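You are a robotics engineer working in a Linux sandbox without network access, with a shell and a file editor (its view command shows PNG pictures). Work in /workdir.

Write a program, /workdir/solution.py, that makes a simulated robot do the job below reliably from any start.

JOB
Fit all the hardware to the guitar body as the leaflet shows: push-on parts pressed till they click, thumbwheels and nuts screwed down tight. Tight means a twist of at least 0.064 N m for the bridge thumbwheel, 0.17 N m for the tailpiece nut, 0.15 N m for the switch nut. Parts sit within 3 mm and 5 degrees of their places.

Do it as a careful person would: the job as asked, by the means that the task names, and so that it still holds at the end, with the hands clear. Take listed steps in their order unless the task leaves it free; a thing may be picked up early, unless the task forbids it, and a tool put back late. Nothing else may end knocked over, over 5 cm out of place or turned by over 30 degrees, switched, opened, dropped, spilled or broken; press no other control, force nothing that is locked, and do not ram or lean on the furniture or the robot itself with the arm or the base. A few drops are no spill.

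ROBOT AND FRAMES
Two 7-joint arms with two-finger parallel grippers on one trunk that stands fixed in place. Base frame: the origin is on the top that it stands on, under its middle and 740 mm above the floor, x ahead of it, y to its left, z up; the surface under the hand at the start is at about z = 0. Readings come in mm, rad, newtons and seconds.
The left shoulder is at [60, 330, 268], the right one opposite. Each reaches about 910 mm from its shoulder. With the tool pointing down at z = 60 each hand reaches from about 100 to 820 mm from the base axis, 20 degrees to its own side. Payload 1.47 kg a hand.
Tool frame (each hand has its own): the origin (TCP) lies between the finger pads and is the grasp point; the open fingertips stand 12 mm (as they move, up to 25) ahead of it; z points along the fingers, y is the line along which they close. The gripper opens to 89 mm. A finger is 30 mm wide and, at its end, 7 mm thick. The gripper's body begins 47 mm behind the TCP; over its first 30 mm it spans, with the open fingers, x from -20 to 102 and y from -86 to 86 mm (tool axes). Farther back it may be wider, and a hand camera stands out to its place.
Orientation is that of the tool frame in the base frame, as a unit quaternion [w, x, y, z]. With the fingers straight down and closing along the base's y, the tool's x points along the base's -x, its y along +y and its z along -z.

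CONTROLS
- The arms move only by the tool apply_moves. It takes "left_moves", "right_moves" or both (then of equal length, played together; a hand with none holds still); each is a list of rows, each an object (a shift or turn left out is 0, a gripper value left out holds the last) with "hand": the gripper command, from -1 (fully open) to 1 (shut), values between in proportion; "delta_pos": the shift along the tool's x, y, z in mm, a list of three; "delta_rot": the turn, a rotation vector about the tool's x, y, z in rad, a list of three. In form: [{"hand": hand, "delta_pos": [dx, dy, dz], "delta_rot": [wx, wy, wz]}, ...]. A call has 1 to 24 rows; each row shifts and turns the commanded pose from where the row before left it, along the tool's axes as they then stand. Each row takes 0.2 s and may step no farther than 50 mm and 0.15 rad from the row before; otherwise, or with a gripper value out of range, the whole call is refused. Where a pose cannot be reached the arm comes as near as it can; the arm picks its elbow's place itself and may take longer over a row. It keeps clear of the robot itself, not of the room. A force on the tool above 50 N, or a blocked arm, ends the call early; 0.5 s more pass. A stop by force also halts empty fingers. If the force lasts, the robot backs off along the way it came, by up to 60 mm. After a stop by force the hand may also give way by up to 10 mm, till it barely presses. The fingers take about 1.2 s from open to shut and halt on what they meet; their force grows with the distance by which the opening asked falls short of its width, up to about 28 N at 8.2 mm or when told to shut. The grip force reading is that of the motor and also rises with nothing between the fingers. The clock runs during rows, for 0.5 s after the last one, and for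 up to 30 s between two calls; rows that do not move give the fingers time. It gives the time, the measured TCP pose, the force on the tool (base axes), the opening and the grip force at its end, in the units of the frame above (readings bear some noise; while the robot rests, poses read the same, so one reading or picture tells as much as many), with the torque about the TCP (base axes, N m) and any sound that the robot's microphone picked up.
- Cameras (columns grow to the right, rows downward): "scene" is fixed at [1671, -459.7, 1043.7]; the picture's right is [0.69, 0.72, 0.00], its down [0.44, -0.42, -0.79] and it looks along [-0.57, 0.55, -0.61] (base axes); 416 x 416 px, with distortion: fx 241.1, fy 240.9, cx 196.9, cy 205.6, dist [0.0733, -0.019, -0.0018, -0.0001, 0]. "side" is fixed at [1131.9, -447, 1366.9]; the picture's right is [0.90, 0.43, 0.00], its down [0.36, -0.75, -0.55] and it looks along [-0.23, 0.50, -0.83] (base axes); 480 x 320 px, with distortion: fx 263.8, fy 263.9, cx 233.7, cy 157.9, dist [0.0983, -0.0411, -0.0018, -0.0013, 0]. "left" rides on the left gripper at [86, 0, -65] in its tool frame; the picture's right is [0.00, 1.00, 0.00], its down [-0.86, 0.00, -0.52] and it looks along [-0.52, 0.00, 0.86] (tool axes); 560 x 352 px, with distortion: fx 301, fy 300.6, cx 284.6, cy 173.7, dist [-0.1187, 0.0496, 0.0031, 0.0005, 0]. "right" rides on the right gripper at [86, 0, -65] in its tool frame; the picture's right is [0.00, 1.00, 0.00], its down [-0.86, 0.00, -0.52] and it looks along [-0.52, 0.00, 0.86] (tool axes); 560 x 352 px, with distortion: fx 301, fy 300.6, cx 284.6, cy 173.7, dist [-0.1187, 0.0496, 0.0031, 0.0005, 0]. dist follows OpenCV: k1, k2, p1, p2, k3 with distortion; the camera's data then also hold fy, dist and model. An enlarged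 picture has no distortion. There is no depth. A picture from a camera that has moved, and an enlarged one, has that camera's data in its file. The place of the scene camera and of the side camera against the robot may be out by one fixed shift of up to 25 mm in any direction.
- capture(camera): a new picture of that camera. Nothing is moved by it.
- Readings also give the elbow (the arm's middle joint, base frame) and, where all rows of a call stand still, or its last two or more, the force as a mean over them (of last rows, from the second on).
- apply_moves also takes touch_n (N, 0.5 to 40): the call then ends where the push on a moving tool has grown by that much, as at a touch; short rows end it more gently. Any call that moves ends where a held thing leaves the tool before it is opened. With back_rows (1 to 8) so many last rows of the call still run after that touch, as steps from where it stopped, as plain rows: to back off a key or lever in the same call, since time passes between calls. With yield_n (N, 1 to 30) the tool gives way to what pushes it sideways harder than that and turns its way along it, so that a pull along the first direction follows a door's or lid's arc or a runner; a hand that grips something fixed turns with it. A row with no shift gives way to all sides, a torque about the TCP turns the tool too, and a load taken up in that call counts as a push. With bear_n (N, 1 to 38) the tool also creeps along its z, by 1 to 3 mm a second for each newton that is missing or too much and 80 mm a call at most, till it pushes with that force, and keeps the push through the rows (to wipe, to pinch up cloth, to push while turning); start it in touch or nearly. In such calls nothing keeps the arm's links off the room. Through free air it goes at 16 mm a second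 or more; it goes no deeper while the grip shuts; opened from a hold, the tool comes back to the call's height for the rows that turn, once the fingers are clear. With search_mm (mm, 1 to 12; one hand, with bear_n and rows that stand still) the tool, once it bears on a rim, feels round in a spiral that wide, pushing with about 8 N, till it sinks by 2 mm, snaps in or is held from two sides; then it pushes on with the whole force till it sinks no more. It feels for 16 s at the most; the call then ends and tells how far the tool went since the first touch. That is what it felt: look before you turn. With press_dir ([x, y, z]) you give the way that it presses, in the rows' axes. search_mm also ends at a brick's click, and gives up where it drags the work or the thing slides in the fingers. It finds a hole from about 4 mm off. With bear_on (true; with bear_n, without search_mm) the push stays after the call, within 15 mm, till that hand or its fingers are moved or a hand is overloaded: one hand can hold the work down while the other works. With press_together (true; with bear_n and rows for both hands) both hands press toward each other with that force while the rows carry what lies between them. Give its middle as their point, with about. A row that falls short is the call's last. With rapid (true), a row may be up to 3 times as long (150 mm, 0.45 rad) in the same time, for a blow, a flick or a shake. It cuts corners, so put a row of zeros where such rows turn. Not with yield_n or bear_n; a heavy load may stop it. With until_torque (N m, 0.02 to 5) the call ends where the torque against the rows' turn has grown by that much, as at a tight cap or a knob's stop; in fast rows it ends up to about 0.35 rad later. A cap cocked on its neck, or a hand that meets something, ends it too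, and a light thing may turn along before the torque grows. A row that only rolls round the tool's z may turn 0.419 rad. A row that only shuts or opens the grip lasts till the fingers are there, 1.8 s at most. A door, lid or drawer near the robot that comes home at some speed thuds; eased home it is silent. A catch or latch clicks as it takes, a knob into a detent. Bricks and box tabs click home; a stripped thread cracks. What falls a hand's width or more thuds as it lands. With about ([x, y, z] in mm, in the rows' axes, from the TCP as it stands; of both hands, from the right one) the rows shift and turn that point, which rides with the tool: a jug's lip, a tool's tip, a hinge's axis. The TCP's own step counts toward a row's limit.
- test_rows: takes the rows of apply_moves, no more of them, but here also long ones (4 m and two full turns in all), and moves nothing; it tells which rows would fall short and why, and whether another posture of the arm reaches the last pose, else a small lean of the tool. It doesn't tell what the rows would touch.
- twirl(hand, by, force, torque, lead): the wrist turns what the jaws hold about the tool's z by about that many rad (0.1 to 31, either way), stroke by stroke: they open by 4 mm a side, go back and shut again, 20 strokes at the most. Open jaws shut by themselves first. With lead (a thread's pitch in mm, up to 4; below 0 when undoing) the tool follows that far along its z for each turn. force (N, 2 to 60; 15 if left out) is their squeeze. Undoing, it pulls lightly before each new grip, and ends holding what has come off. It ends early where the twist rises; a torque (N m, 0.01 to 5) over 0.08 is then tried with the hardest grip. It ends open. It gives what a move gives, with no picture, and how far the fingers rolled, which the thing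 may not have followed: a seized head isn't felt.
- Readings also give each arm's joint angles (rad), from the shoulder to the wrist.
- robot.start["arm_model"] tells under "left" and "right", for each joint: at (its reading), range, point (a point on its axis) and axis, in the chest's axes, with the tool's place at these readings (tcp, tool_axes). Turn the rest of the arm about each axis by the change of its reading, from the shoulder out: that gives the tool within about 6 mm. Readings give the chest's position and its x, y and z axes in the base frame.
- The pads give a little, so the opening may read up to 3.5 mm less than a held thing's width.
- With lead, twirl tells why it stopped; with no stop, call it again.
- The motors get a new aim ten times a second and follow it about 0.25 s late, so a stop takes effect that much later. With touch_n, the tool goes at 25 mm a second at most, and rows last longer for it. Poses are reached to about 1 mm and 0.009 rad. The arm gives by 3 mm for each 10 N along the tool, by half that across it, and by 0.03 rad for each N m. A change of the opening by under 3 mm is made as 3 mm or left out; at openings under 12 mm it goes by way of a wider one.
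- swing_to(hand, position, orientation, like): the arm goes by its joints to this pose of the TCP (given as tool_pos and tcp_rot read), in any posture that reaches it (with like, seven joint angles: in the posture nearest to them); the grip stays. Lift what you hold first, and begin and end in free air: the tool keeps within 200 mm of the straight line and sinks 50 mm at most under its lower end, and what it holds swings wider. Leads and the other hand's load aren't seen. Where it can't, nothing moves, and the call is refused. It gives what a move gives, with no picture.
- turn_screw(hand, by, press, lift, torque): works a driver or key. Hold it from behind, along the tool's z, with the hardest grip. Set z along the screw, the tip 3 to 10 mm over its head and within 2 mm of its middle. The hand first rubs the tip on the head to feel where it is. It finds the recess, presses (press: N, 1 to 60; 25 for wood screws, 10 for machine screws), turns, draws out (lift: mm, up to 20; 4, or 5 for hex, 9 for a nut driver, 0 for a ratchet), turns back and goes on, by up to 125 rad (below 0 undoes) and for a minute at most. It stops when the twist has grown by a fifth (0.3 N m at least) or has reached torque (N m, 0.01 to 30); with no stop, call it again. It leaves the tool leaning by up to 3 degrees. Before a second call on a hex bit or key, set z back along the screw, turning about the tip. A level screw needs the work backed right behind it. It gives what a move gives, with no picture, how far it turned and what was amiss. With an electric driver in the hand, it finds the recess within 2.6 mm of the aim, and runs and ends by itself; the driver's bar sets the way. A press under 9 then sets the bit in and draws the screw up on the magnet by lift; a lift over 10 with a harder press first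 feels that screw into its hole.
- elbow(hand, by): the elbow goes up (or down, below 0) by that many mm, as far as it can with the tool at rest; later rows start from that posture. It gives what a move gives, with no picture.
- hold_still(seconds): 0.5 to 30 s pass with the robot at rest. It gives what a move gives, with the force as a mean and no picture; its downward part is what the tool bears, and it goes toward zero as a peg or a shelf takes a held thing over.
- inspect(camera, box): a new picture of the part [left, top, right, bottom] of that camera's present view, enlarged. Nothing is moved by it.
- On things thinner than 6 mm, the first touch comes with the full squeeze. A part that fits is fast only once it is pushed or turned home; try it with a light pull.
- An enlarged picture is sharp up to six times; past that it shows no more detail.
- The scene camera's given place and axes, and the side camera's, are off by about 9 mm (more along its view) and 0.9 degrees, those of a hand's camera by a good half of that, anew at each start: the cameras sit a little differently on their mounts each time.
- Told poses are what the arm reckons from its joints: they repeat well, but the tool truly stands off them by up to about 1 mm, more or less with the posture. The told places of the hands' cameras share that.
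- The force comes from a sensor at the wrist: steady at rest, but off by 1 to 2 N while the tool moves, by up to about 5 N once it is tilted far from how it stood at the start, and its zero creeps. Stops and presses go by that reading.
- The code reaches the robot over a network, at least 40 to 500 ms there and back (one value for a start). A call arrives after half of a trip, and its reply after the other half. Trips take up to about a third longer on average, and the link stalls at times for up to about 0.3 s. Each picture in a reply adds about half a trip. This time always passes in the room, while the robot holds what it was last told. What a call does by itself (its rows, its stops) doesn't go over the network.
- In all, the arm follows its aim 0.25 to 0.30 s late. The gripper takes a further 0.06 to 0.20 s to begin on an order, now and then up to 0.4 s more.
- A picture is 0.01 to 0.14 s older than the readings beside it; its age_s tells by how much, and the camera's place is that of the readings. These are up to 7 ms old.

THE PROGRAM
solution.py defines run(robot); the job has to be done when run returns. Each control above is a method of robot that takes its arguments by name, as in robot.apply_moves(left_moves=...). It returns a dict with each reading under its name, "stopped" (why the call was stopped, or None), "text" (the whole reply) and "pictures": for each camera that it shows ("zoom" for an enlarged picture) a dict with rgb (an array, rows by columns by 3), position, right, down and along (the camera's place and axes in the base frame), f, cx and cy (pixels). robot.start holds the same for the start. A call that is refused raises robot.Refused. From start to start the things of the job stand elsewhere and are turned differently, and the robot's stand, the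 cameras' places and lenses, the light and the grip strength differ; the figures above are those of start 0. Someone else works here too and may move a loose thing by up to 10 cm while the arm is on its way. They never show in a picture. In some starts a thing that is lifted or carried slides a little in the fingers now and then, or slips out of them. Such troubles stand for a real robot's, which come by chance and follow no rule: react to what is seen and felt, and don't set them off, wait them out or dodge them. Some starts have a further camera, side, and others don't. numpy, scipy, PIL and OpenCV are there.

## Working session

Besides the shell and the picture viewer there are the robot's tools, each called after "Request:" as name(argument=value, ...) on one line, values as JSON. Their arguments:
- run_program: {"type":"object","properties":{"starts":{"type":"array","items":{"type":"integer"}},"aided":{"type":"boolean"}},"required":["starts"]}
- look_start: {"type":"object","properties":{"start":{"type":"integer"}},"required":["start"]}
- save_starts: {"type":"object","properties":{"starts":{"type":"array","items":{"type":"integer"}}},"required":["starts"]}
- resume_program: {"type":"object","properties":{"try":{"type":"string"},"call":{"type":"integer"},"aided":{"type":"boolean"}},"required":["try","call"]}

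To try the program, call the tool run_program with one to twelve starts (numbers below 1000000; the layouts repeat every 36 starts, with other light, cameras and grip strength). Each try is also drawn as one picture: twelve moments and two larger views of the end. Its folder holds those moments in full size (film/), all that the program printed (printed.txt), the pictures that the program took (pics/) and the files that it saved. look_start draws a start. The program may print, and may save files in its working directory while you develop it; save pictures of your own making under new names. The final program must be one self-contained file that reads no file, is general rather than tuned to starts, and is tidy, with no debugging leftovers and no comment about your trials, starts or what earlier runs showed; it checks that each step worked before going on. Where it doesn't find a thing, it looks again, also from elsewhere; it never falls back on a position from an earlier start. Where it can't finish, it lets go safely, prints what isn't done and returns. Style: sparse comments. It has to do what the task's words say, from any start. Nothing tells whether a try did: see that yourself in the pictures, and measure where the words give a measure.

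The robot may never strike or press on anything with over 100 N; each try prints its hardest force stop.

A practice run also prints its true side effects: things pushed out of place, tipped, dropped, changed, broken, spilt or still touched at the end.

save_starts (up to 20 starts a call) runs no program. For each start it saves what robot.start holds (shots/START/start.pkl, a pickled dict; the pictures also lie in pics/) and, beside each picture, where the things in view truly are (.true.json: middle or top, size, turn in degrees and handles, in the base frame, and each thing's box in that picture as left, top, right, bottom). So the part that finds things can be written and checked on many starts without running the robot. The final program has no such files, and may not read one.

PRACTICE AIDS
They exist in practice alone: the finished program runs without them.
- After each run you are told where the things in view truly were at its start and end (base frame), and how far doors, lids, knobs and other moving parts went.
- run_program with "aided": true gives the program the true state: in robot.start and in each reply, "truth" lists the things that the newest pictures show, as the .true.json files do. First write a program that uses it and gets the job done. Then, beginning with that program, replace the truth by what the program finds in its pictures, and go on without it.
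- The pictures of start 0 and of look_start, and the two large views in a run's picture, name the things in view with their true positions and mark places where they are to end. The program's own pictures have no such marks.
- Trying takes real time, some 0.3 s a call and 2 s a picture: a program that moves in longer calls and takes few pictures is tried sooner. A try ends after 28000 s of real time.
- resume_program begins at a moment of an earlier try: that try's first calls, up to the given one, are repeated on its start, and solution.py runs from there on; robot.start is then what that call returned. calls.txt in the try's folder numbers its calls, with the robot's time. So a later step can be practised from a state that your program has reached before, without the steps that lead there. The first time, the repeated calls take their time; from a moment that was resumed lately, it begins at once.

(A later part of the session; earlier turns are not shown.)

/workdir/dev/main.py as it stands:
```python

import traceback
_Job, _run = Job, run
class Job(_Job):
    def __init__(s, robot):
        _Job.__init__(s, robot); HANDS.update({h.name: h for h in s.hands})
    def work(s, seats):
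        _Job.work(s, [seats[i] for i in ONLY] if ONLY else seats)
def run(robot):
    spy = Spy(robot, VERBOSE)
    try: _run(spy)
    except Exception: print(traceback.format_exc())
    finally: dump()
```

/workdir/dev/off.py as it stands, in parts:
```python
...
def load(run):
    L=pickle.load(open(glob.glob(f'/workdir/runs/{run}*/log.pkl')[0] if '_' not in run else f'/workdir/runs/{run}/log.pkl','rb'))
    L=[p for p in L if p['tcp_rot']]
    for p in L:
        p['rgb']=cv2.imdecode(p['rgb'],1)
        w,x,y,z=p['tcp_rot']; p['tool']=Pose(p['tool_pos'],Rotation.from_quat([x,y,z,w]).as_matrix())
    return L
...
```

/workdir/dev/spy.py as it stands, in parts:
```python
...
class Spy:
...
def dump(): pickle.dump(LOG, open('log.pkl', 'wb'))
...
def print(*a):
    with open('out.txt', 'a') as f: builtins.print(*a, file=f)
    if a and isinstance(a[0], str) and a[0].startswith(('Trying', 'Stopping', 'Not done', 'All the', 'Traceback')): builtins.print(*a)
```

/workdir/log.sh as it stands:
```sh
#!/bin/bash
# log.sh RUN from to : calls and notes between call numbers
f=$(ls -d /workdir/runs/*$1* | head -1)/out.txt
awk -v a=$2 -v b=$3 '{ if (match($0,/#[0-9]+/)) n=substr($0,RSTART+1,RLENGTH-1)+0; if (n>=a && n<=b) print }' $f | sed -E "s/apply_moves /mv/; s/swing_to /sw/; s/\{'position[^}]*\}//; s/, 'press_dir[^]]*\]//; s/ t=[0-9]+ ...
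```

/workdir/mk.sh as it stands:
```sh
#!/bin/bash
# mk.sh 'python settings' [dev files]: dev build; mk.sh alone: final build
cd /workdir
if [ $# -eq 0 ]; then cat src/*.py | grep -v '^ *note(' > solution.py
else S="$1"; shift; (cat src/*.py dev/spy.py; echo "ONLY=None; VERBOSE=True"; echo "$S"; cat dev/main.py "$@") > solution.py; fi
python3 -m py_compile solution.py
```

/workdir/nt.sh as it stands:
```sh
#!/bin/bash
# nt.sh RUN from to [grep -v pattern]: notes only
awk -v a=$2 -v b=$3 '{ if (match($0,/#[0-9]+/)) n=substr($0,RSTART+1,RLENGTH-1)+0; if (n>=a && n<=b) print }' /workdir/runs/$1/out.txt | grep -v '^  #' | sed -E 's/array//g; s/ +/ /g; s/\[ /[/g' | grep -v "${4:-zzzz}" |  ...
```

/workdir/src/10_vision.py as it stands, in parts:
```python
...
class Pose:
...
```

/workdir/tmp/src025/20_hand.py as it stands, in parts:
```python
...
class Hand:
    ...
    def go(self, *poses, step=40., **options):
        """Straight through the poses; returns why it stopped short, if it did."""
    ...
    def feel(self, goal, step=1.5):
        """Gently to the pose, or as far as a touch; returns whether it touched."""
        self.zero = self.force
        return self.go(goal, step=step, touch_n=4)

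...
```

```bash
cd /workdir; ./log.sh 027_start123 575 625; echo; ./log.sh 027_start133 520 545; grep -l "leant" runs/*/out.txt
```

```text
#575 identify switch tip 0.88 [] [520.69 410.17 6.2 ] tilt 1.57
#575 grip own 0.0 crowd 0.0 clash 0.0 strain 0.01 roll 0.36
 #576 mvl p=[521.2,409.7,114.3] F=[0.2,0.0,0.5] w=22.3 
 #577 mvl p=[521.1,409.7,114.3] F=[0.2,-0.2,0.5] w=22.3 
 #578 mvl p=[519.7,410.5,73.5] F=[0.4,0.1,0.8] w=22.3 
 #579 mvl T p=[520.8,409.8,27.5] F=[0.6,-0.2,0.9] w=22.3 
 #580 mvl p=[520.8,409.8,27.7] F=[0.6,0.0,1.0] w=11.9 g=28.1 
 #581 mvl p=[520.5,409.9,115.2] F=[0.5,-0.4,0.4] w=11.9 g=28.1 
 #582 mvl p=[428.3,-77.2,116.5] F=[0.4,0.2,0.8] w=11.9 g=28.3 
#583 guitar [506.92 -73.54 0.48] 85.03 support 0.82
 #584 mvl p=[425.7,-76.6,80.7] F=[-0.1,-0.7,0.1] w=11.9 g=28.2 
 #585 mvl T p=[426.4,-76.3,69.7] F=[0.3,0.1,1.3] w=11.9 g=27.5 STOP:row 10 touch 
#585 set down 41.97000422101048
 #586 mvl p=[426.4,-76.4,69.6] F=[0.3,-0.1,0.7] w=19.1 
 #587 mvl p=[426.4,-76.4,69.7] F=[0.4,-0.1,0.6] w=19.1 
 #588 mvl p=[426.3,-76.5,123.0] F=[0.4,-0.1,0.5] w=19.1 
 #589 mvl p=[426.4,-76.0,165.0] F=[0.4,-0.2,0.5] w=19.1 
 #590 swl p=[392.4,-38.1,207.9] F=[0.5,-0.2,0.7] w=19.1 
#591 above [(0.9,([425.,-78.,49.])),(0.36,([428.,-75.,52.])),(0.32,([428.,-75.,55.]))]
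#591 grip own -3 crowd 0.02 clash 0.0 strain 0.12 roll 1.52
 #592 mvl p=[392.5,-38.3,207.5] F=[0.4,0.0,1.0] w=22.0 
 #593 swl p=[424.5,-77.4,165.3] F=[0.1,-0.1,0.9] w=22.0 
 #594 mvl p=[425.1,-78.2,114.4] F=[0.4,0.0,0.7] w=22.0 
#595 identify switch tip 0.64 [] [422.72 -77.58 48.2 ] tilt 1.57
#595 grip own -3 crowd 0.04 clash 0.0 strain 0.12 roll 1.53
 #596 mvl p=[424.9,-78.0,114.1] F=[0.4,-0.1,0.6] w=22.0 
 #597 mvl p=[425.9,-75.5,114.3] F=[1.2,-0.3,0.5] w=22.0 
 #598 mvl T p=[426.5,-74.6,71.8] F=[0.4,0.6,3.8] w=22.0 
 #599 mvl p=[426.9,-74.8,71.7] F=[2.0,-1.1,3.0] w=11.9 g=27.5 
 #600 mvl p=[426.0,-75.6,136.1] F=[1.1,0.0,0.7] w=11.9 g=27.8 
 #601 mvl p=[423.5,26.7,131.5] F=[0.0,0.1,1.0] w=11.9 g=28.0 STOP:row 14 the arm was blocked ['the left forearm leant on something,up to 35 N','stops so far: 1']
Trying again: the left hand was stopped on its way (stopped in row 14 (left hand): the arm was blocked; the commanded pose is now the measured one).
 #602 mvl p=[423.1,26.4,135.5] F=[-0.1,0.3,0.7] w=11.9 g=27.8 ['the left forearm leant on something,up to 10 N','stops so far: 1']
 #603 mvl p=[428.9,-81.1,137.0] F=[0.4,-0.5,0.1] w=11.9 g=28.1 
 #604 mvl p=[430.1,-79.5,118.2] F=[0.3,-0.1,0.1] w=11.9 g=28.0 
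#605 guitar [505.63 -71.14 0.04] 84.92 support 0.92
 #606 mvl p=[428.2,-78.7,84.1] F=[-0.1,-0.7,0.3] w=11.9 g=28.0 
 #607 mvl T p=[428.6,-78.0,71.5] F=[0.1,-0.2,0.9] w=11.9 g=27.6 STOP:row 11 touch 
#607 set down 41.79973593970327
 #608 mvl p=[428.6,-78.0,71.6] F=[0.2,-0.1,0.8] w=18.7 
 #609 mvl p=[428.6,-78.0,71.6] F=[0.1,-0.1,1.0] w=18.7 
 #610 mvl p=[428.3,-77.6,123.8] F=[0.0,-0.1,-0.2] w=19.1 
 #611 mvl p=[429.2,-77.1,164.2] F=[0.3,-0.2,-0.1] w=19.1 
 #612 swl p=[390.7,-36.6,206.9] F=[0.8,0.1,0.9] w=19.1 
#613 above [(0.92,([426.,-76.,49.])),(0.36,([428.,-79.,53.])),(0.33,([430.,-79.,53.]))]
#613 grip own -3 crowd 0.0 clash 0.0 strain 0.0 roll -0.04
 #614 mvl p=[390.9,-36.8,207.1] F=[0.6,0.1,1.0] w=22.0 
 #615 swl p=[426.2,-76.6,164.9] F=[0.1,0.1,0.6] w=22.0 
 #616 mvl p=[425.5,-75.5,113.6] F=[0.1,0.1,0.6] w=22.0 
#617 identify switch tip 0.83 [] [426.25 -75.09 48.2 ] tilt 1.57
#617 grip own -3 crowd 0.0 clash 0.0 strain 0.0 roll -0.03
 #618 mvl p=[425.6,-75.5,114.0] F=[0.3,0.1,0.5] w=22.0 
 #619 mvl p=[429.4,-78.8,114.7] F=[0.5,-0.7,0.5] w=22.0 
 #620 mvl T p=[429.4,-79.0,71.8] F=[-0.5,0.5,3.4] w=22.0 
 #621 mvl p=[429.4,-79.5,71.8] F=[-0.7,-0.6,4.0] w=11.9 g=27.5 
 #622 mvl p=[429.1,-78.9,136.2] F=[0.1,-0.1,-0.1] w=11.9 g=27.8 
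 #623 mvl p=[423.8,87.9,123.8] F=[1.6,0.7,0.5] w=11.9 g=28.2 
 #624 mvl p=[423.1,87.2,102.8] F=[1.6,0.9,0.8] w=11.9 g=27.6 

 #520 mvl p=[442.1,30.0,68.8] F=[-0.6,0.0,-0.3] w=18.9 
 #521 mvl p=[442.1,30.0,68.8] F=[-0.6,0.1,-0.2] w=18.9 
 #522 mvl p=[441.3,31.1,123.1] F=[-0.6,0.0,-0.2] w=18.9 
 #523 mvl p=[441.1,30.7,164.6] F=[-0.6,0.3,-0.5] w=18.9 
 #524 swl p=[401.8,62.5,207.7] F=[-0.7,0.1,0.0] w=18.9 
#525 above [(0.92,([442.,30.,48.])),(0.34,([438.,33.,53.])),(0.29,([444.,27.,55.]))]
#525 grip own -3 crowd 0.08 clash 0.0 strain 0.0 roll -0.12
 #526 mvl p=[401.9,62.1,207.4] F=[-0.5,0.0,0.0] w=22.0 
 #527 swl p=[441.8,29.5,164.7] F=[-0.6,0.2,-0.3] w=22.0 
 #528 mvl p=[441.2,29.9,114.1] F=[-0.6,0.4,-0.4] w=22.0 
#529 identify switch tip 0.87 [] [442.24 29.48 48.2 ] tilt 1.57
#529 grip own -3 crowd 0.09 clash 0.0 strain 0.0 roll -0.12
 #530 mvl p=[441.3,29.8,114.5] F=[-0.5,0.2,-0.2] w=22.0 
 #531 mvl p=[445.4,25.5,115.2] F=[-0.7,0.1,-0.4] w=22.0 
 #532 mvl T p=[445.2,26.3,71.2] F=[-0.7,-0.1,0.4] w=22.0 STOP:row 15 touch 
 #533 mvl p=[445.2,26.3,71.2] F=[-0.7,0.1,0.1] w=22.0 
 #534 mvl p=[445.1,26.2,71.2] F=[-0.8,-0.1,-0.2] w=12.1 g=28.0 
 #535 mvl p=[444.9,26.2,137.4] F=[-0.7,0.0,0.0] w=12.1 g=27.8 
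 #536 mvl p=[419.1,166.4,120.9] F=[-0.4,0.2,0.2] w=12.1 g=27.6 STOP:row 12 the arm was blocked ['the left forearm leant on something,up to 34 N','stops so far: 1']
Trying again: the left hand was stopped on its way (stopped in row 12 (left hand): the arm was blocked; the commanded pose is now the measured one).
 #537 mvl p=[419.0,166.9,128.1] F=[-0.9,0.2,0.3] w=12.1 g=27.6 
 #538 mvl p=[445.2,27.8,137.3] F=[-0.9,0.5,-0.1] w=12.1 g=28.5 
 #539 mvl p=[444.7,26.3,117.6] F=[-0.4,-0.3,0.2] w=12.1 g=27.4 
#540 guitar [520.91 39.7 -0.43] 89.4 support 0.89
 #541 mvl p=[443.2,28.8,82.0] F=[-0.7,-0.3,-0.3] w=12.1 g=27.9 
 #542 mvl T p=[444.2,27.8,71.0] F=[-0.6,0.1,0.3] w=12.1 g=28.2 STOP:row 10 touch 
#542 set down 41.7669533383589
 #543 mvl p=[444.2,27.8,71.0] F=[-0.6,0.0,0.0] w=19.2 
 #544 mvl p=[444.2,27.8,71.0] F=[-0.7,0.1,0.0] w=19.2 
 #545 mvl p=[443.9,28.1,123.3] F=[-0.7,0.1,-0.3] w=19.2 
runs/027_start114/out.txt
runs/027_start123/out.txt
runs/027_start128/out.txt
runs/027_start133/out.txt
runs/027_start134/out.txt
```

```bash
cd /workdir; grep -n "leant" runs/027*/out.txt | sed -E 's/ +/ /g' | cut -c1-260; cat runs/027_start133/printed.txt; ls runs/027_start133/film
```

```text
runs/027_start114/out.txt:56: #78 t=218 twirl l {'by': 25, 'force': 20, 'torque': 0.09, 'lead': 1} p=[494.3, -157.4, 71.0] F=[-0.1, -0.1, 0.0] Mz=0.0 w=34.7 g=0.1 e=420/0.6 STOP:the twist at the wrist rose to the torque asked for ['the left upper arm leant on 
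runs/027_start123/out.txt:684: #601 t=1505 apply_moves l p=[423.5, 26.7, 131.5] F=[0.0, 0.1, 1.0] Mz=-0.03 w=11.9 g=28.0 e=484/-1.5 STOP:row 14 the arm was blocked ['the left forearm leant on something, up to 35 N', 'stops so far: 1']
runs/027_start123/out.txt:686: #602 t=1506 apply_moves l p=[423.1, 26.4, 135.5] F=[-0.1, 0.3, 0.7] Mz=-0.06 w=11.9 g=27.8 e=485/-1.5 ['the left forearm leant on something, up to 10 N', 'stops so far: 1']
runs/027_start128/out.txt:96: #111 t=330 twirl l {'by': 25, 'force': 20, 'torque': 0.09, 'lead': 1} p=[552.5, -44.6, 67.9] F=[-1.2, 0.9, 0.4] Mz=0.02 w=34.5 g=0.1 e=448/0.5 STOP:the twist at the wrist rose to the torque asked for ['the left upper arm leant on 
runs/027_start133/out.txt:609: #536 t=1372 apply_moves l p=[419.1, 166.4, 120.9] F=[-0.4, 0.2, 0.2] Mz=0.02 w=12.1 g=27.6 e=394/-1.5 STOP:row 12 the arm was blocked ['the left forearm leant on something, up to 34 N', 'stops so far: 1']
runs/027_start134/out.txt:373: #341 t=971 apply_moves r {'touch_n': 4} p=[611.8, -461.4, 49.3] F=[0.5, 0.7, 0.1] Mz=0.02 w=47.5 g=0.0 e=490/0.0 ['the right upper arm leant on something, up to 7 N', 'stops so far: 1, the hardest at 120 N']
Trying again: the left hand was stopped on its way (stopped in row 12 (left hand): the arm was blocked; the commanded pose is now the measured one).
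All the hardware is fitted.
00_0s.png
01_21s.png
02_44s.png
03_110s.png
04_203s.png
05_311s.png
06_385s.png
07_586s.png
08_810s.png
09_1110s.png
10_1462s.png
11_1766s.png
```

```bash
cd /workdir; grep -h "leant" runs/027*/out.txt | sed -E 's/.*\[(.the (left|right) [^]]*)\]/\1/' ; ./log.sh 027_start114 70 80;  ./log.sh 027_start134 334 344; grep -n "#34[01] \|#339 " runs/027_start134/out.txt; grep -n "#7[5-8] " runs/027_start114/out.txt | cut -c1-330; grep -n "#1\(09\|10\|11\) " runs/027_start128/out.txt | cut -c1-330
```

```text
'the left upper arm leant on something, up to 14 N', 'fingers rolled: 17.959'
'the left forearm leant on something, up to 35 N', 'stops so far: 1'
'the left forearm leant on something, up to 10 N', 'stops so far: 1'
'the left upper arm leant on something, up to 5 N', 'fingers rolled: 18.169'
'the left forearm leant on something, up to 34 N', 'stops so far: 1'
'the right upper arm leant on something, up to 7 N', 'stops so far: 1, the hardest at 120 N'
 #70 mvl T p=[494.5,-157.7,73.1] F=[-0.1,-0.2,0.6] w=22.7 g=27.7 STOP:row 15 touch 
#70 probe [0. 0.] off [-0.36 1.08] proud 0.6
 #71 mvl p=[495.3,-157.4,73.2] F=[-0.3,0.2,-0.1] w=30.1 
 #72 mvl p=[495.2,-157.4,73.2] F=[-0.4,0.2,-0.1] w=30.1 
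 #73 mvl p=[494.2,-157.7,73.0] F=[-0.1,0.0,0.1] w=30.1 
 #74 mvl T p=[493.8,-156.8,73.2] F=[-0.1,0.0,-0.1] w=30.1 
 #75 mvl p=[494.1,-156.7,73.1] F=[0.7,0.5,-0.1] w=22.7 g=28.0 
 #76 mvl p=[494.1,-156.7,73.1] F=[-1.2,2.9,4.7] w=22.7 g=27.7 
 #77 mvl p=[494.0,-156.7,73.1] F=[0.1,0.8,3.7] w=22.7 g=28.2 
 #78 twirl l {'by': 25,'force': 20,'torque': 0.09,'lead': 1} p=[494.3,-157.4,71.0] F=[-0.1,-0.1,0.0] w=34.7 STOP:the twist at the wrist rose to the torque asked for ['the left upper arm leant on somet
 #79 mvl p=[493.8,-157.1,113.3] F=[0.0,0.0,-0.3] w=34.7 
 #80 mvl p=[493.9,-157.4,113.7] F=[-0.1,0.0,-0.1] w=60.0 
 #334 mvr p=[562.6,-448.6,175.8] F=[0.1,0.8,-0.2] w=47.5 
 #335 swr p=[613.5,-460.8,165.2] F=[0.5,0.8,-0.1] w=47.5 
 #336 mvr p=[612.9,-461.7,114.3] F=[0.6,1.0,0.2] w=47.5 
#337 identify cream pickup 0.81 [0.45] [ 612.82 -460.87 21.65] tilt 0.0
#337 grip own 0.0 crowd 1.7 clash 0.0 strain 0.0 roll 0.09
 #338 mvr p=[612.5,-461.6,114.0] F=[0.5,0.9,-0.1] w=47.5 
 #339 mvr p=[612.2,-460.5,113.8] F=[0.5,0.8,-0.2] w=47.5 
 #340 mvr p=[614.3,-460.6,75.3] F=[0.5,0.9,-0.3] w=47.5 
 #341 mvr T p=[611.8,-461.4,49.3] F=[0.5,0.7,0.1] w=47.5 ['the right upper arm leant on something,up to 7 N','stops so far: 1,the hardest at 120 N']
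 #342 mvr p=[612.0,-460.5,49.4] F=[0.5,0.6,0.0] w=38.0 g=27.3 
 #343 mvr p=[611.2,-459.8,129.1] F=[0.3,0.9,-0.9] w=38.0 g=26.7 
 #344 mvr p=[526.9,-91.1,129.0] F=[0.4,0.5,-1.1] w=38.0 g=27.5 
371:  #339 t=967 apply_moves r  p=[612.2, -460.5, 113.8] F=[0.5, 0.8, -0.2] Mz=0.02 w=47.5 g=0.0 e=510/0.0  ['stops so far: 1, the hardest at 120 N']
372:  #340 t=968 apply_moves r  p=[614.3, -460.6, 75.3] F=[0.5, 0.9, -0.3] Mz=0.01 w=47.5 g=0.0 e=497/0.0  ['stops so far: 1, the hardest at 120 N']
373:  #341 t=971 apply_moves r {'touch_n': 4} p=[611.8, -461.4, 49.3] F=[0.5, 0.7, 0.1] Mz=0.02 w=47.5 g=0.0 e=490/0.0  ['the right upper arm leant on something, up to 7 N', 'stops so far: 1, the hardest at 120 N']
53:  #75 t=145 apply_moves l  p=[494.1, -156.7, 73.1] F=[0.7, 0.5, -0.1] Mz=0.0 w=22.7 g=28.0 e=433/0.3  
54:  #76 t=146 apply_moves l  p=[494.1, -156.7, 73.1] F=[-1.2, 2.9, 4.7] Mz=0.01 w=22.7 g=27.7 e=433/0.3  
55:  #77 t=148 apply_moves l  p=[494.0, -156.7, 73.1] F=[0.1, 0.8, 3.7] Mz=0.01 w=22.7 g=28.2 e=434/0.3  
56:  #78 t=218 twirl l {'by': 25, 'force': 20, 'torque': 0.09, 'lead': 1} p=[494.3, -157.4, 71.0] F=[-0.1, -0.1, 0.0] Mz=0.0 w=34.7 g=0.1 e=420/0.6 STOP:the twist at the wrist rose to the torque asked for ['the left upper arm leant on something, up to 14 N', 'fingers rolled: 17.959']
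94:  #109 t=260 apply_moves l  p=[552.1, -45.2, 72.8] F=[-0.8, 1.3, 0.6] Mz=0.02 w=22.4 g=28.4 e=458/0.4  
95:  #110 t=261 apply_moves l  p=[552.0, -45.1, 73.0] F=[-0.4, 0.5, 2.8] Mz=0.02 w=22.4 g=28.3 e=459/0.4  
96:  #111 t=330 twirl l {'by': 25, 'force': 20, 'torque': 0.09, 'lead': 1} p=[552.5, -44.6, 67.9] F=[-1.2, 0.9, 0.4] Mz=0.02 w=34.5 g=0.1 e=448/0.5 STOP:the twist at the wrist rose to the torque asked for ['the left upper arm leant on something, up to 5 N', 'fingers rolled: 18.169']
```

View /workdir/runs/027_start133/film.png

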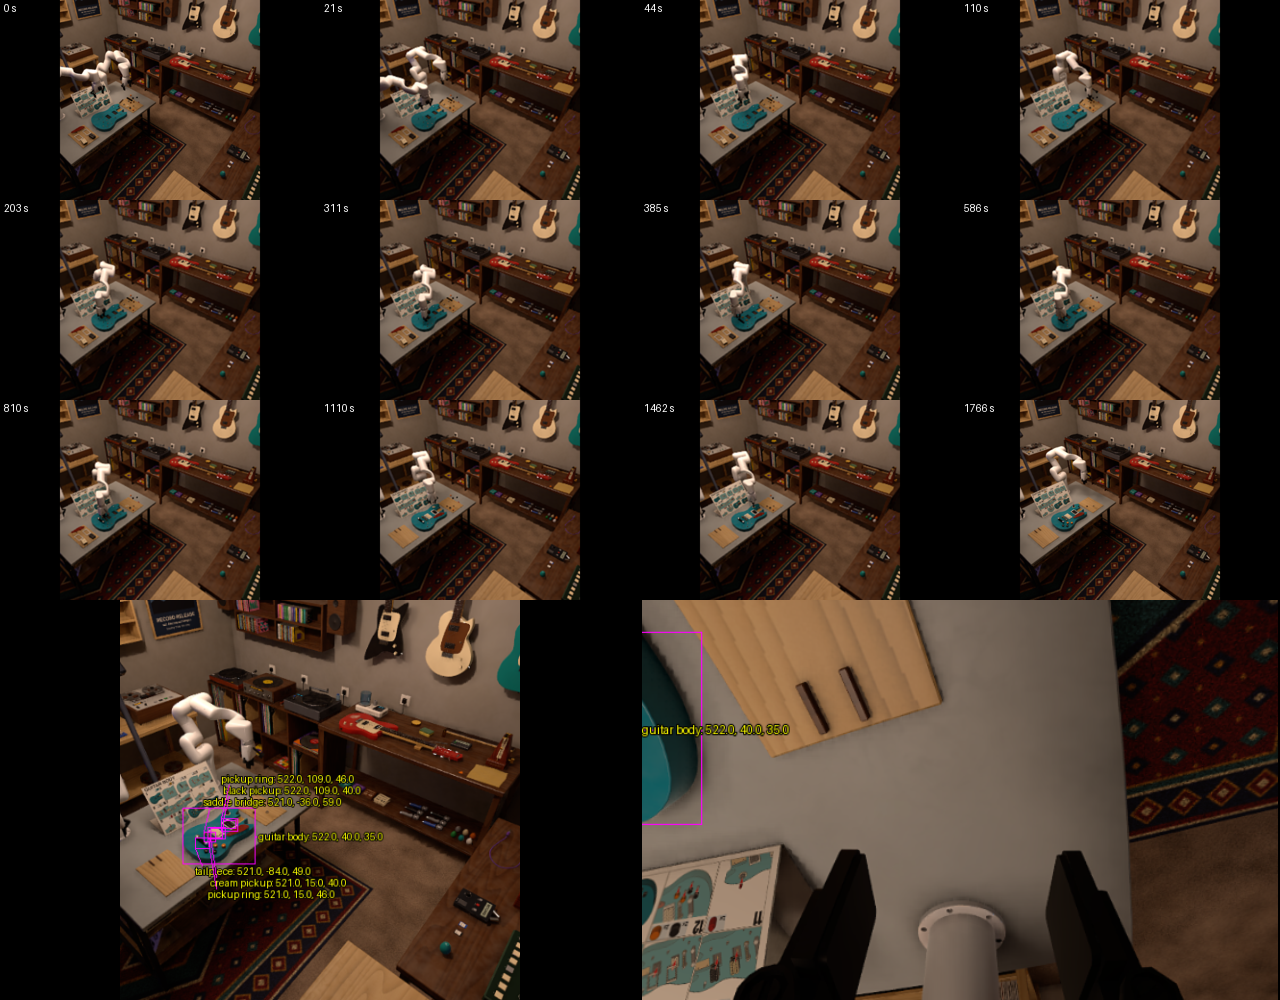

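```bash
cd /workdir; python3 - <<'EOF'
import json,glob
out={}
for d in sorted(glob.glob('shots/*'),key=lambda s:int(s.split('/')[1])):
    for f in glob.glob(d+'/pics/*scene.true.json'):
        th=json.load(open(f))['things']
        l=[t for t in th if 'leaflet' in t['name']]; g=[t for t in th if 'guitar body' in t['name']]
        if l: print(d, l[0]['centre'], l[0]['size'], l[0]['yaw'], l[0]['tilt'], g[0]['centre'] if g else '')
EOF
python3 - <<'EOF'
import pickle,glob
s=pickle.load(open('/workdir/shots/0/start.pkl','rb'))
import numpy as np
np.set_printoptions(precision=2,suppress=True)
for k,v in s['arm_model']['left'].items(): print(k, np.array(v))
EOF
```

```text
at [ 1.4  -0.78 -0.84  2.27 -0.55  1.47 -2.35]
range [[-3.05  3.05]
 [-2.02  2.06]
 [-3.05  3.05]
 [-0.05  3.16]
 [-3.05  3.05]
 [-1.66  3.11]
 [-3.05  3.05]]
point [[ 60.  330.    0. ]
 [ 60.  330.    0. ]
 [ 24.5 533.8 207.5]
 [ 67.1 515.9 232.4]
 [339.9 297.2 265.4]
 [339.9 297.2 265.4]
 [393.4 242.9 168.6]]
axis [[ 0.    0.   -1.  ]
 [ 0.99  0.17  0.  ]
 [ 0.12 -0.7  -0.71]
 [ 0.57  0.63 -0.52]
 [-0.7   0.71  0.1 ]
 [ 0.71  0.7   0.  ]
 [-0.    0.    1.  ]]
slides [False False False False False False False]
tcp [393.8 242.7  18.8]
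tool_axes [[-1. -0. -0.]
 [-0.  1. -0.]
 [ 0. -0. -1.]]
```

View /workdir/runs/027_start133/film/10_1462s.png

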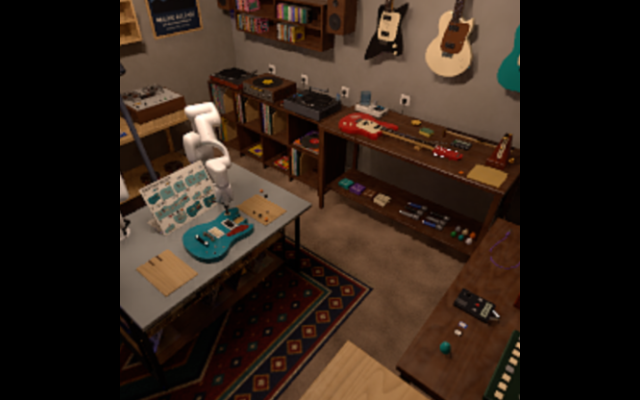

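```bash
cd /workdir; python3 - <<'EOF'
import json,glob
for d in sorted(glob.glob('shots/*'),key=lambda s:int(s.split('/')[1])):
    th=[t for f in glob.glob(d+'/pics/*.true.json') for t in json.load(open(f))['things']]
    l=[t for t in th if 'leaflet' in t['name']]; g=[t for t in th if 'guitar body' in t['name']]
    print(d, *( (l[0]['centre'], l[0]['size'], l[0]['yaw'], l[0]['tilt']) if l else ()), g[0]['centre'] if g else '')
EOF
ls shots/0/pics
```

```text
shots/0 [539.0, -35.0, 35.0]
shots/1 [504.0, 33.0, 35.0]
shots/2 [508.0, 23.0, 35.0]
shots/3 [517.0, 27.0, 35.0]
shots/4 [519.0, 33.0, 35.0]
shots/5 [509.0, 34.0, 35.0]
shots/6 [537.0, -84.0, 35.0]
shots/7 [514.0, 31.0, 35.0]
shots/8 [524.0, -67.0, 35.0]
shots/9 [537.0, -76.0, 35.0]
shots/10 [523.0, -61.0, 35.0]
shots/11 [522.0, -67.0, 35.0]
shots/12 [508.0, 21.0, 35.0]
shots/13 [515.0, 24.0, 35.0]
shots/14 [541.0, 25.0, 35.0]
shots/15 [508.0, -72.0, 35.0]
shots/16 [518.0, -30.0, 35.0]
shots/17 [525.0, -71.0, 35.0]
shots/18 [528.0, -68.0, 35.0]
shots/19 [544.0, 44.0, 35.0]
shots/20 [517.0, 31.0, 35.0]
shots/21 [538.0, -66.0, 35.0]
shots/22 [527.0, -81.0, 35.0]
shots/23 [515.0, -76.0, 35.0]
shots/24 [525.0, -64.0, 35.0]
shots/25 [523.0, 40.0, 35.0]
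shots/26 [529.0, -64.0, 35.0]
shots/27 [530.0, -66.0, 35.0]
shots/28 [534.0, -69.0, 35.0]
shots/29 [530.0, 26.0, 35.0]
shots/30 [523.0, -86.0, 35.0]
shots/31 [509.0, -22.0, 35.0]
shots/32 [525.0, 21.0, 35.0]
shots/33 [525.0, -65.0, 35.0]
shots/34 [529.0, 44.0, 35.0]
shots/35 [533.0, 21.0, 35.0]
000_left.json
000_left.png
000_left.true.json
000_right.json
000_right.png
000_right.true.json
000_scene.json
000_scene.png
000_scene.true.json
000_side.json
000_side.png
000_side.true.json
```

```bash
cd /workdir; python3 - <<'EOF'
import pickle,glob,json
seen=set()
for f in sorted(glob.glob('runs/*/log.pkl')):
    try: L=pickle.load(open(f,'rb'))
    except Exception as e: continue
    for p in L:
        for t in (p.get('truth') or []) if isinstance(p,dict) else []:
            if 'leaflet' in t['name'] and f not in seen:
                seen.add(f); print(f,t)
th=json.load(open('shots/0/pics/000_scene.true.json'))['things']; print([t['name'] for t in th])
EOF
cat start0/pics/000_scene.json | head -c 1500; grep -il leaflet shots/*/pics/*.json | head
```

```text
runs/010_start0/log.pkl {'name': 'guitar leaflet', 'centre': [208.0, 11.0, 133.0], 'size': [420.0, 193.0, 265.0], 'yaw': 83.0, 'tilt': 0, 'foot_top_z': [0.0, 265.0]}
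runs/015_start2/log.pkl {'name': 'guitar leaflet', 'centre': [200.0, -2.0, 133.0], 'size': [420.0, 193.0, 265.0], 'yaw': 85.0, 'tilt': 0, 'foot_top_z': [0.0, 265.0]}
runs/016_start14/log.pkl {'name': 'guitar leaflet', 'centre': [204.0, -3.0, 133.0], 'size': [420.0, 193.0, 265.0], 'yaw': 83.0, 'tilt': 0, 'foot_top_z': [0.0, 265.0]}
runs/017_start108/log.pkl {'name': 'guitar leaflet', 'centre': [208.0, 11.0, 133.0], 'size': [420.0, 193.0, 265.0], 'yaw': 83.0, 'tilt': 0, 'foot_top_z': [0.0, 265.0]}
runs/017_start13/log.pkl {'name': 'guitar leaflet', 'centre': [208.0, 19.0, 133.0], 'size': [420.0, 193.0, 265.0], 'yaw': 97.0, 'tilt': 0, 'foot_top_z': [0.0, 265.0]}
runs/017_start22/log.pkl {'name': 'guitar leaflet', 'centre': [200.0, -75.0, 133.0], 'size': [420.0, 193.0, 265.0], 'yaw': 90.0, 'tilt': 0, 'foot_top_z': [0.0, 265.0]}
runs/017_start27/log.pkl {'name': 'guitar leaflet', 'centre': [208.0, -41.0, 133.0], 'size': [420.0, 193.0, 265.0], 'yaw': 93.0, 'tilt': 0, 'foot_top_z': [0.0, 265.0]}
runs/017_start4/log.pkl {'name': 'guitar leaflet', 'centre': [206.0, 30.0, 133.0], 'size': [420.0, 193.0, 265.0], 'yaw': 80.0, 'tilt': 0, 'foot_top_z': [0.0, 265.0]}
runs/017_start65/log.pkl {'name': 'guitar leaflet', 'centre': [203.0, -13.0, 133.0], 'size': [420.0, 193.0, 265.0], 'yaw': 93.0, 'tilt': 0, 'foot_top_z': [0.0, 265.0]}
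runs/017_start9/log.pkl {'name': 'guitar leaflet', 'centre': [207.0, -18.0, 133.0], 'size': [420.0, 193.0, 265.0], 'yaw': 99.0, 'tilt': 0, 'foot_top_z': [0.0, 265.0]}
runs/018_start63/log.pkl {'name': 'guitar leaflet', 'centre': [208.0, -41.0, 133.0], 'size': [420.0, 193.0, 265.0], 'yaw': 93.0, 'tilt': 0, 'foot_top_z': [0.0, 265.0]}
runs/019_start36/log.pkl {'name': 'guitar leaflet', 'centre': [208.0, 11.0, 133.0], 'size': [420.0, 193.0, 265.0], 'yaw': 83.0, 'tilt': 0, 'foot_top_z': [0.0, 265.0]}
runs/019_start43/log.pkl {'name': 'guitar leaflet', 'centre': [210.0, -2.0, 133.0], 'size': [420.0, 193.0, 265.0], 'yaw': 97.0, 'tilt': 0, 'foot_top_z': [0.0, 265.0]}
runs/019_start44/log.pkl {'name': 'guitar leaflet', 'centre': [214.0, -54.0, 133.0], 'size': [420.0, 193.0, 265.0], 'yaw': 83.0, 'tilt': 0, 'foot_top_z': [0.0, 265.0]}
runs/019_start48/log.pkl {'name': 'guitar leaflet', 'centre': [197.0, 40.0, 133.0], 'size': [420.0, 193.0, 265.0], 'yaw': 92.0, 'tilt': 0, 'foot_top_z': [0.0, 265.0]}
runs/019_start52/log.pkl {'name': 'guitar leaflet', 'centre': [201.0, -33.0, 133.0], 'size': [420.0, 193.0, 265.0], 'yaw': 102.0, 'tilt': 0, 'foot_top_z': [0.0, 265.0]}
runs/019_start59/log.pkl {'name': 'guitar leaflet', 'centre': [224.0, -55.0, 133.0], 'size': [420.0, 193.0, 265.0], 'yaw': 83.0, 'tilt': 0, 'foot_top_z': [0.0, 265.0]}
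runs/025_start95/log.pkl {'name': 'guitar leaflet', 'centre': [219.0, -52.0, 133.0], 'size': [420.0, 193.0, 265.0], 'yaw': 82.0, 'tilt': 0, 'foot_top_z': [0.0, 265.0]}
['guitar body', 'saddle bridge', 'tailpiece', 'switch washer', 'black pickup', 'pickup ring', 'cream pickup', 'pickup ring', 'bridge thumbwheel', 'tailpiece nut', 'bridge thumbwheel', 'tailpiece nut', 'volume knob', 'volume knob', 'tone knob', 'tone knob']
{"position": [1671.0, -459.7, 1043.7], "right": [0.69, 0.7238, 0.0], "down": [0.4417, -0.4211, -0.7922], "along": [-0.5734, 0.5466, -0.6103], "f": 241.1, "cx": 196.9, "cy": 205.6, "fy": 240.9, "dist": [0.0733, -0.019, -0.0018, -0.0001, 0], "model": "radial", "age_s": 0.055}
```

```bash
cd /workdir; cat > dev/lean.py <<'EOF'

def run(robot):
    spy = Spy(robot, True)
    try:
        hand = Hand(spy, 'right')
        builtins.print(robot.start['text'])
        start = hand.pose
        for i in range(3):
            hand.feel(Pose([611.8, -461.4, 49.3], start.R), 3)
            builtins.print(spy.last['text'] if i == 0 else [l for l in spy.last['text'].split('\n') if 'leant' in l])
            hand.go(start)
        spy.capture(camera='scene')
    except Exception: print(traceback.format_exc())
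    finally: dump()
EOF
./mk.sh '' dev/lean.py
```

```text
(no output)
```

Request:
resume_program(try="027_start134", call=340)

```text
start 134: the program ran to its end; ended at 980 s after 8 calls; force stops 1, the hardest at 120 N; side effects: none; picture: runs/028_start134/film.png
truly, at the start (base frame, mm): guitar body middle [529.0, -64.0, 35.0], turned 88.0 degrees; saddle bridge middle [377.0, 269.0, 15.0], turned 115.0 degrees; tailpiece middle [438.0, 327.0, 15.0], turned 90.0 degrees; switch washer middle [520.0, 205.0, 19.0], turned 90.0 degrees; black pickup middle [613.0, -369.0, 22.0], turned 96.0 degrees; pickup ring middle [512.0, -369.0, 12.0], turned 87.0 degrees; cream pickup middle [613.0, -461.0, 22.0], turned 82.0 degrees; pickup ring middle [512.0, -461.0, 12.0], turned 92.0 degrees; bridge thumbwheel middle [529.0, 276.0, 12.0], turned 104.0 degrees; tailpiece nut middle [464.0, 205.0, 16.0], turned 90.0 degrees; bridge thumbwheel middle [520.0, 323.0, 12.0], turned 90.0 degrees; tailpiece nut middle [464.0, 261.0, 16.0], turned 90.0 degrees; volume knob middle [586.0, 415.0, 9.0], turned 99.0 degrees; volume knob middle [630.0, 410.0, 9.0], turned 64.0 degrees; tone knob middle [600.0, 345.0, 17.0], turned 42.0 degrees; tone knob middle [523.0, 392.0, 9.0], turned -43.0 degrees
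truly, at the end (base frame, mm): guitar body middle [529.0, -64.0, 35.0], turned 88.0 degrees; saddle bridge middle [525.0, -140.0, 59.0], turned 88.0 degrees; tailpiece middle [523.0, -187.0, 49.0], turned -92.0 degrees; switch washer middle [520.0, 205.0, 19.0], turned 90.0 degrees; black pickup middle [613.0, -369.0, 22.0], turned 96.0 degrees; pickup ring middle [512.0, -369.0, 12.0], turned 87.0 degrees; cream pickup middle [613.0, -461.0, 22.0], turned 82.0 degrees; pickup ring middle [512.0, -461.0, 12.0], turned 92.0 degrees; bridge thumbwheel middle [562.0, -141.0, 47.0], turned 47.0 degrees; tailpiece nut middle [483.0, -186.0, 63.0], turned 36.0 degrees; bridge thumbwheel middle [488.0, -139.0, 47.0], turned 40.0 degrees; tailpiece nut middle [565.0, -189.0, 63.0], turned 37.0 degrees; volume knob middle [586.0, 415.0, 9.0], turned 99.0 degrees; volume knob middle [630.0, 410.0, 9.0], turned 64.0 degrees; tone knob middle [600.0, 345.0, 17.0], turned 42.0 degrees; tone knob middle [523.0, 392.0, 9.0], turned -43.0 degrees
time: 968.5
left_tool_pos: [380.3, 430.0, 260.5]
left_tcp_rot: [-0.002, 0.989, 0.15, 0.001]
left_wrist_force: [0.2, 0.9, 1.9]
left_moment: [-0.14, 0.01, 0.01]
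left_grip_width: 59.5
left_grasp_force: 0.1
left_joint angles: [-0.29, -0.482, -0.009, 2.403, -0.009, 1.218, 0.005]
left_elbow: [-26.0, 304.7, 552.0]
right_tool_pos: [614.2, -460.8, 75.2]
right_tcp_rot: [0.003, 0.998, -0.066, -0.002]
right_wrist_force: [0.5, 0.9, -0.3]
right_moment: [-0.12, 0.07, 0.01]
right_grip_width: 47.5
right_grasp_force: 0.0
right_joint angles: [-0.241, 0.515, 0.012, 1.801, -0.017, 0.831, -0.086]
right_elbow: [244.9, -374.9, 497.0]
right joints allow a turn about the tool's z of: [3.665, -3.491]
chest position: [-0.0, -0.1, 267.9]
chest axes: [[1.0, 0.0, 0.0], [0.0, 1.0, 0.0], [0.0, 0.0, 1.0]]
stops so far: 1, the hardest at 120 N
time: 972.0
left_tool_pos: [380.3, 430.0, 260.5]
left_tcp_rot: [-0.002, 0.989, 0.15, 0.001]
left_wrist_force: [0.2, 0.8, 1.8]
left_moment: [-0.12, 0.02, 0.01]
left_grip_width: 59.5
left_grasp_force: 0.0
left_joint angles: [-0.29, -0.482, -0.009, 2.403, -0.009, 1.218, 0.005]
left_elbow: [-26.0, 304.7, 552.0]
right_tool_pos: [611.1, -461.3, 47.9]
right_tcp_rot: [0.003, 0.998, -0.066, -0.003]
right_wrist_force: [0.4, 0.7, 0.1]
right_moment: [-0.11, 0.06, 0.01]
right_grip_width: 47.5
right_grasp_force: 0.1
right_joint angles: [-0.241, 0.555, 0.01, 1.824, -0.019, 0.766, -0.087]
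right_elbow: [253.2, -377.0, 488.8]
right joints allow a turn about the tool's z of: [3.665, -3.491]
chest position: [-0.0, -0.1, 267.9]
chest axes: [[1.0, 0.0, 0.0], [0.0, 1.0, 0.0], [0.0, 0.0, 1.0]]
stops so far: 1, the hardest at 120 N
[]
[]
```

```bash
cd /workdir; ./nt.sh 027_start127 690 860 "^#[0-9]* grip own" | head -70
```

```text
#691 pressed 33 heard True proud 0.7
#697 guitar [542.73 45.06 -0.22] 89.78 support 0.79
#697 check proud [-0. 0.06 -0.3 ] support 0.92 colour 1.0
#697 == orange knob [-100. -87. 44.6]
#697 lead orange knob [457.87 520.22 2.15] 0.92
#701 above [(np.float64(0.91), ([458., 520., 14.]))]
#705 identify orange knob 0.8 [0.31 0.21 0.19 0.44 0.19] [459.3 520.5 9.5] tilt 0.0
#713 guitar [543.38 44.83 -0. ] 89.89 support 0.94
#715 set down 42.17843063642273
#722 above [(np.float64(0.78), ([461., 37., 46.])), (np.float64(0.51), ([463., 37., 51.])), (np.float64(0.51), ([461., 37., 44.]))]
#726 identify orange knob 0.74 [0.28 0.25 0.17 0.4 0.17] [461.54 37.04 51.5 ] tilt 0.0
#734 held [-0.23 0.33 -0.15] 0.0 0.86 [-1.18 0.34 0.55] -0.03 0.88
#734 guitar [543.34 45.86 -0.19] 89.35 support 0.82
#737 probe [0. 0.] off [0.63 0.01] proud -0.5
#748 pressed 23 heard True proud 0.5
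#754 guitar [542.87 45.5 -0.19] 89.52 support 0.89
#754 check proud [0.04 0.02 0.35] support 0.89 colour 1.0
#754 == orange knob [-72. -122. 44.6]
#754 lead orange knob [632.1 301.99 -4.7 ] 0.82
#759 above [(np.float64(0.85), ([630., 304., 10.]))]
#763 identify orange knob 0.8 [0.32 0.24 0.21 0.44 0.19] [630.16 304.56 17.5 ] tilt 0.0
#771 guitar [543.45 44.74 -0.03] 89.85 support 0.94
#773 set down 41.84972937849664
#781 above [(np.float64(0.78), ([463., 35., 46.])), (np.float64(0.54), ([464., 33., 46.])), (np.float64(0.46), ([464., 34., 45.]))]
#785 identify orange knob 0.76 [0.28 0.25 0.19 0.41 0.16] [463.69 34.69 51.5 ] tilt 0.0
#792 guitar [542.59 44.97 -0.04] 89.74 support 0.92
#794 set down 42.05347950315779
#800 above [(np.float64(0.79), ([463., 34., 47.])), (np.float64(0.51), ([463., 34., 48.])), (np.float64(0.5), ([463., 35., 44.]))]
#804 identify orange knob 0.77 [0.3 0.26 0.17 0.4 0.16] [463.16 34.87 51.5 ] tilt 0.0
#811 guitar [542.57 44.72 0.02] 89.73 support 0.92
#813 set down 41.75676857881623
#819 above [(np.float64(0.81), ([462., 34., 46.])), (np.float64(0.5), ([463., 36., 51.])), (np.float64(0.47), ([463., 35., 44.]))]
#823 identify orange knob 0.75 [0.3 0.25 0.18 0.41 0.16] [462.38 35.68 51.5 ] tilt 0.0
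#830 guitar [542.64 44.88 -0.01] 89.73 support 0.92
#832 set down 41.90299870295121
Trying again: no grip on the orange knob suits its place.
#838 above [(np.float64(0.77), ([463., 35., 47.])), (np.float64(0.52), ([464., 36., 45.])), (np.float64(0.49), ([463., 35., 44.]))]
#842 identify orange knob 0.75 [0.3 0.26 0.18 0.42 0.17] [463.09 35.48 51.5 ] tilt 0.0
#849 guitar [542.75 44.59 -0.01] 89.72 support 0.92
#851 set down 42.035221340741835
#857 above [(np.float64(0.8), ([462., 35., 47.])), (np.float64(0.53), ([463., 36., 43.])), (np.float64(0.5), ([462., 35., 44.]))]
```

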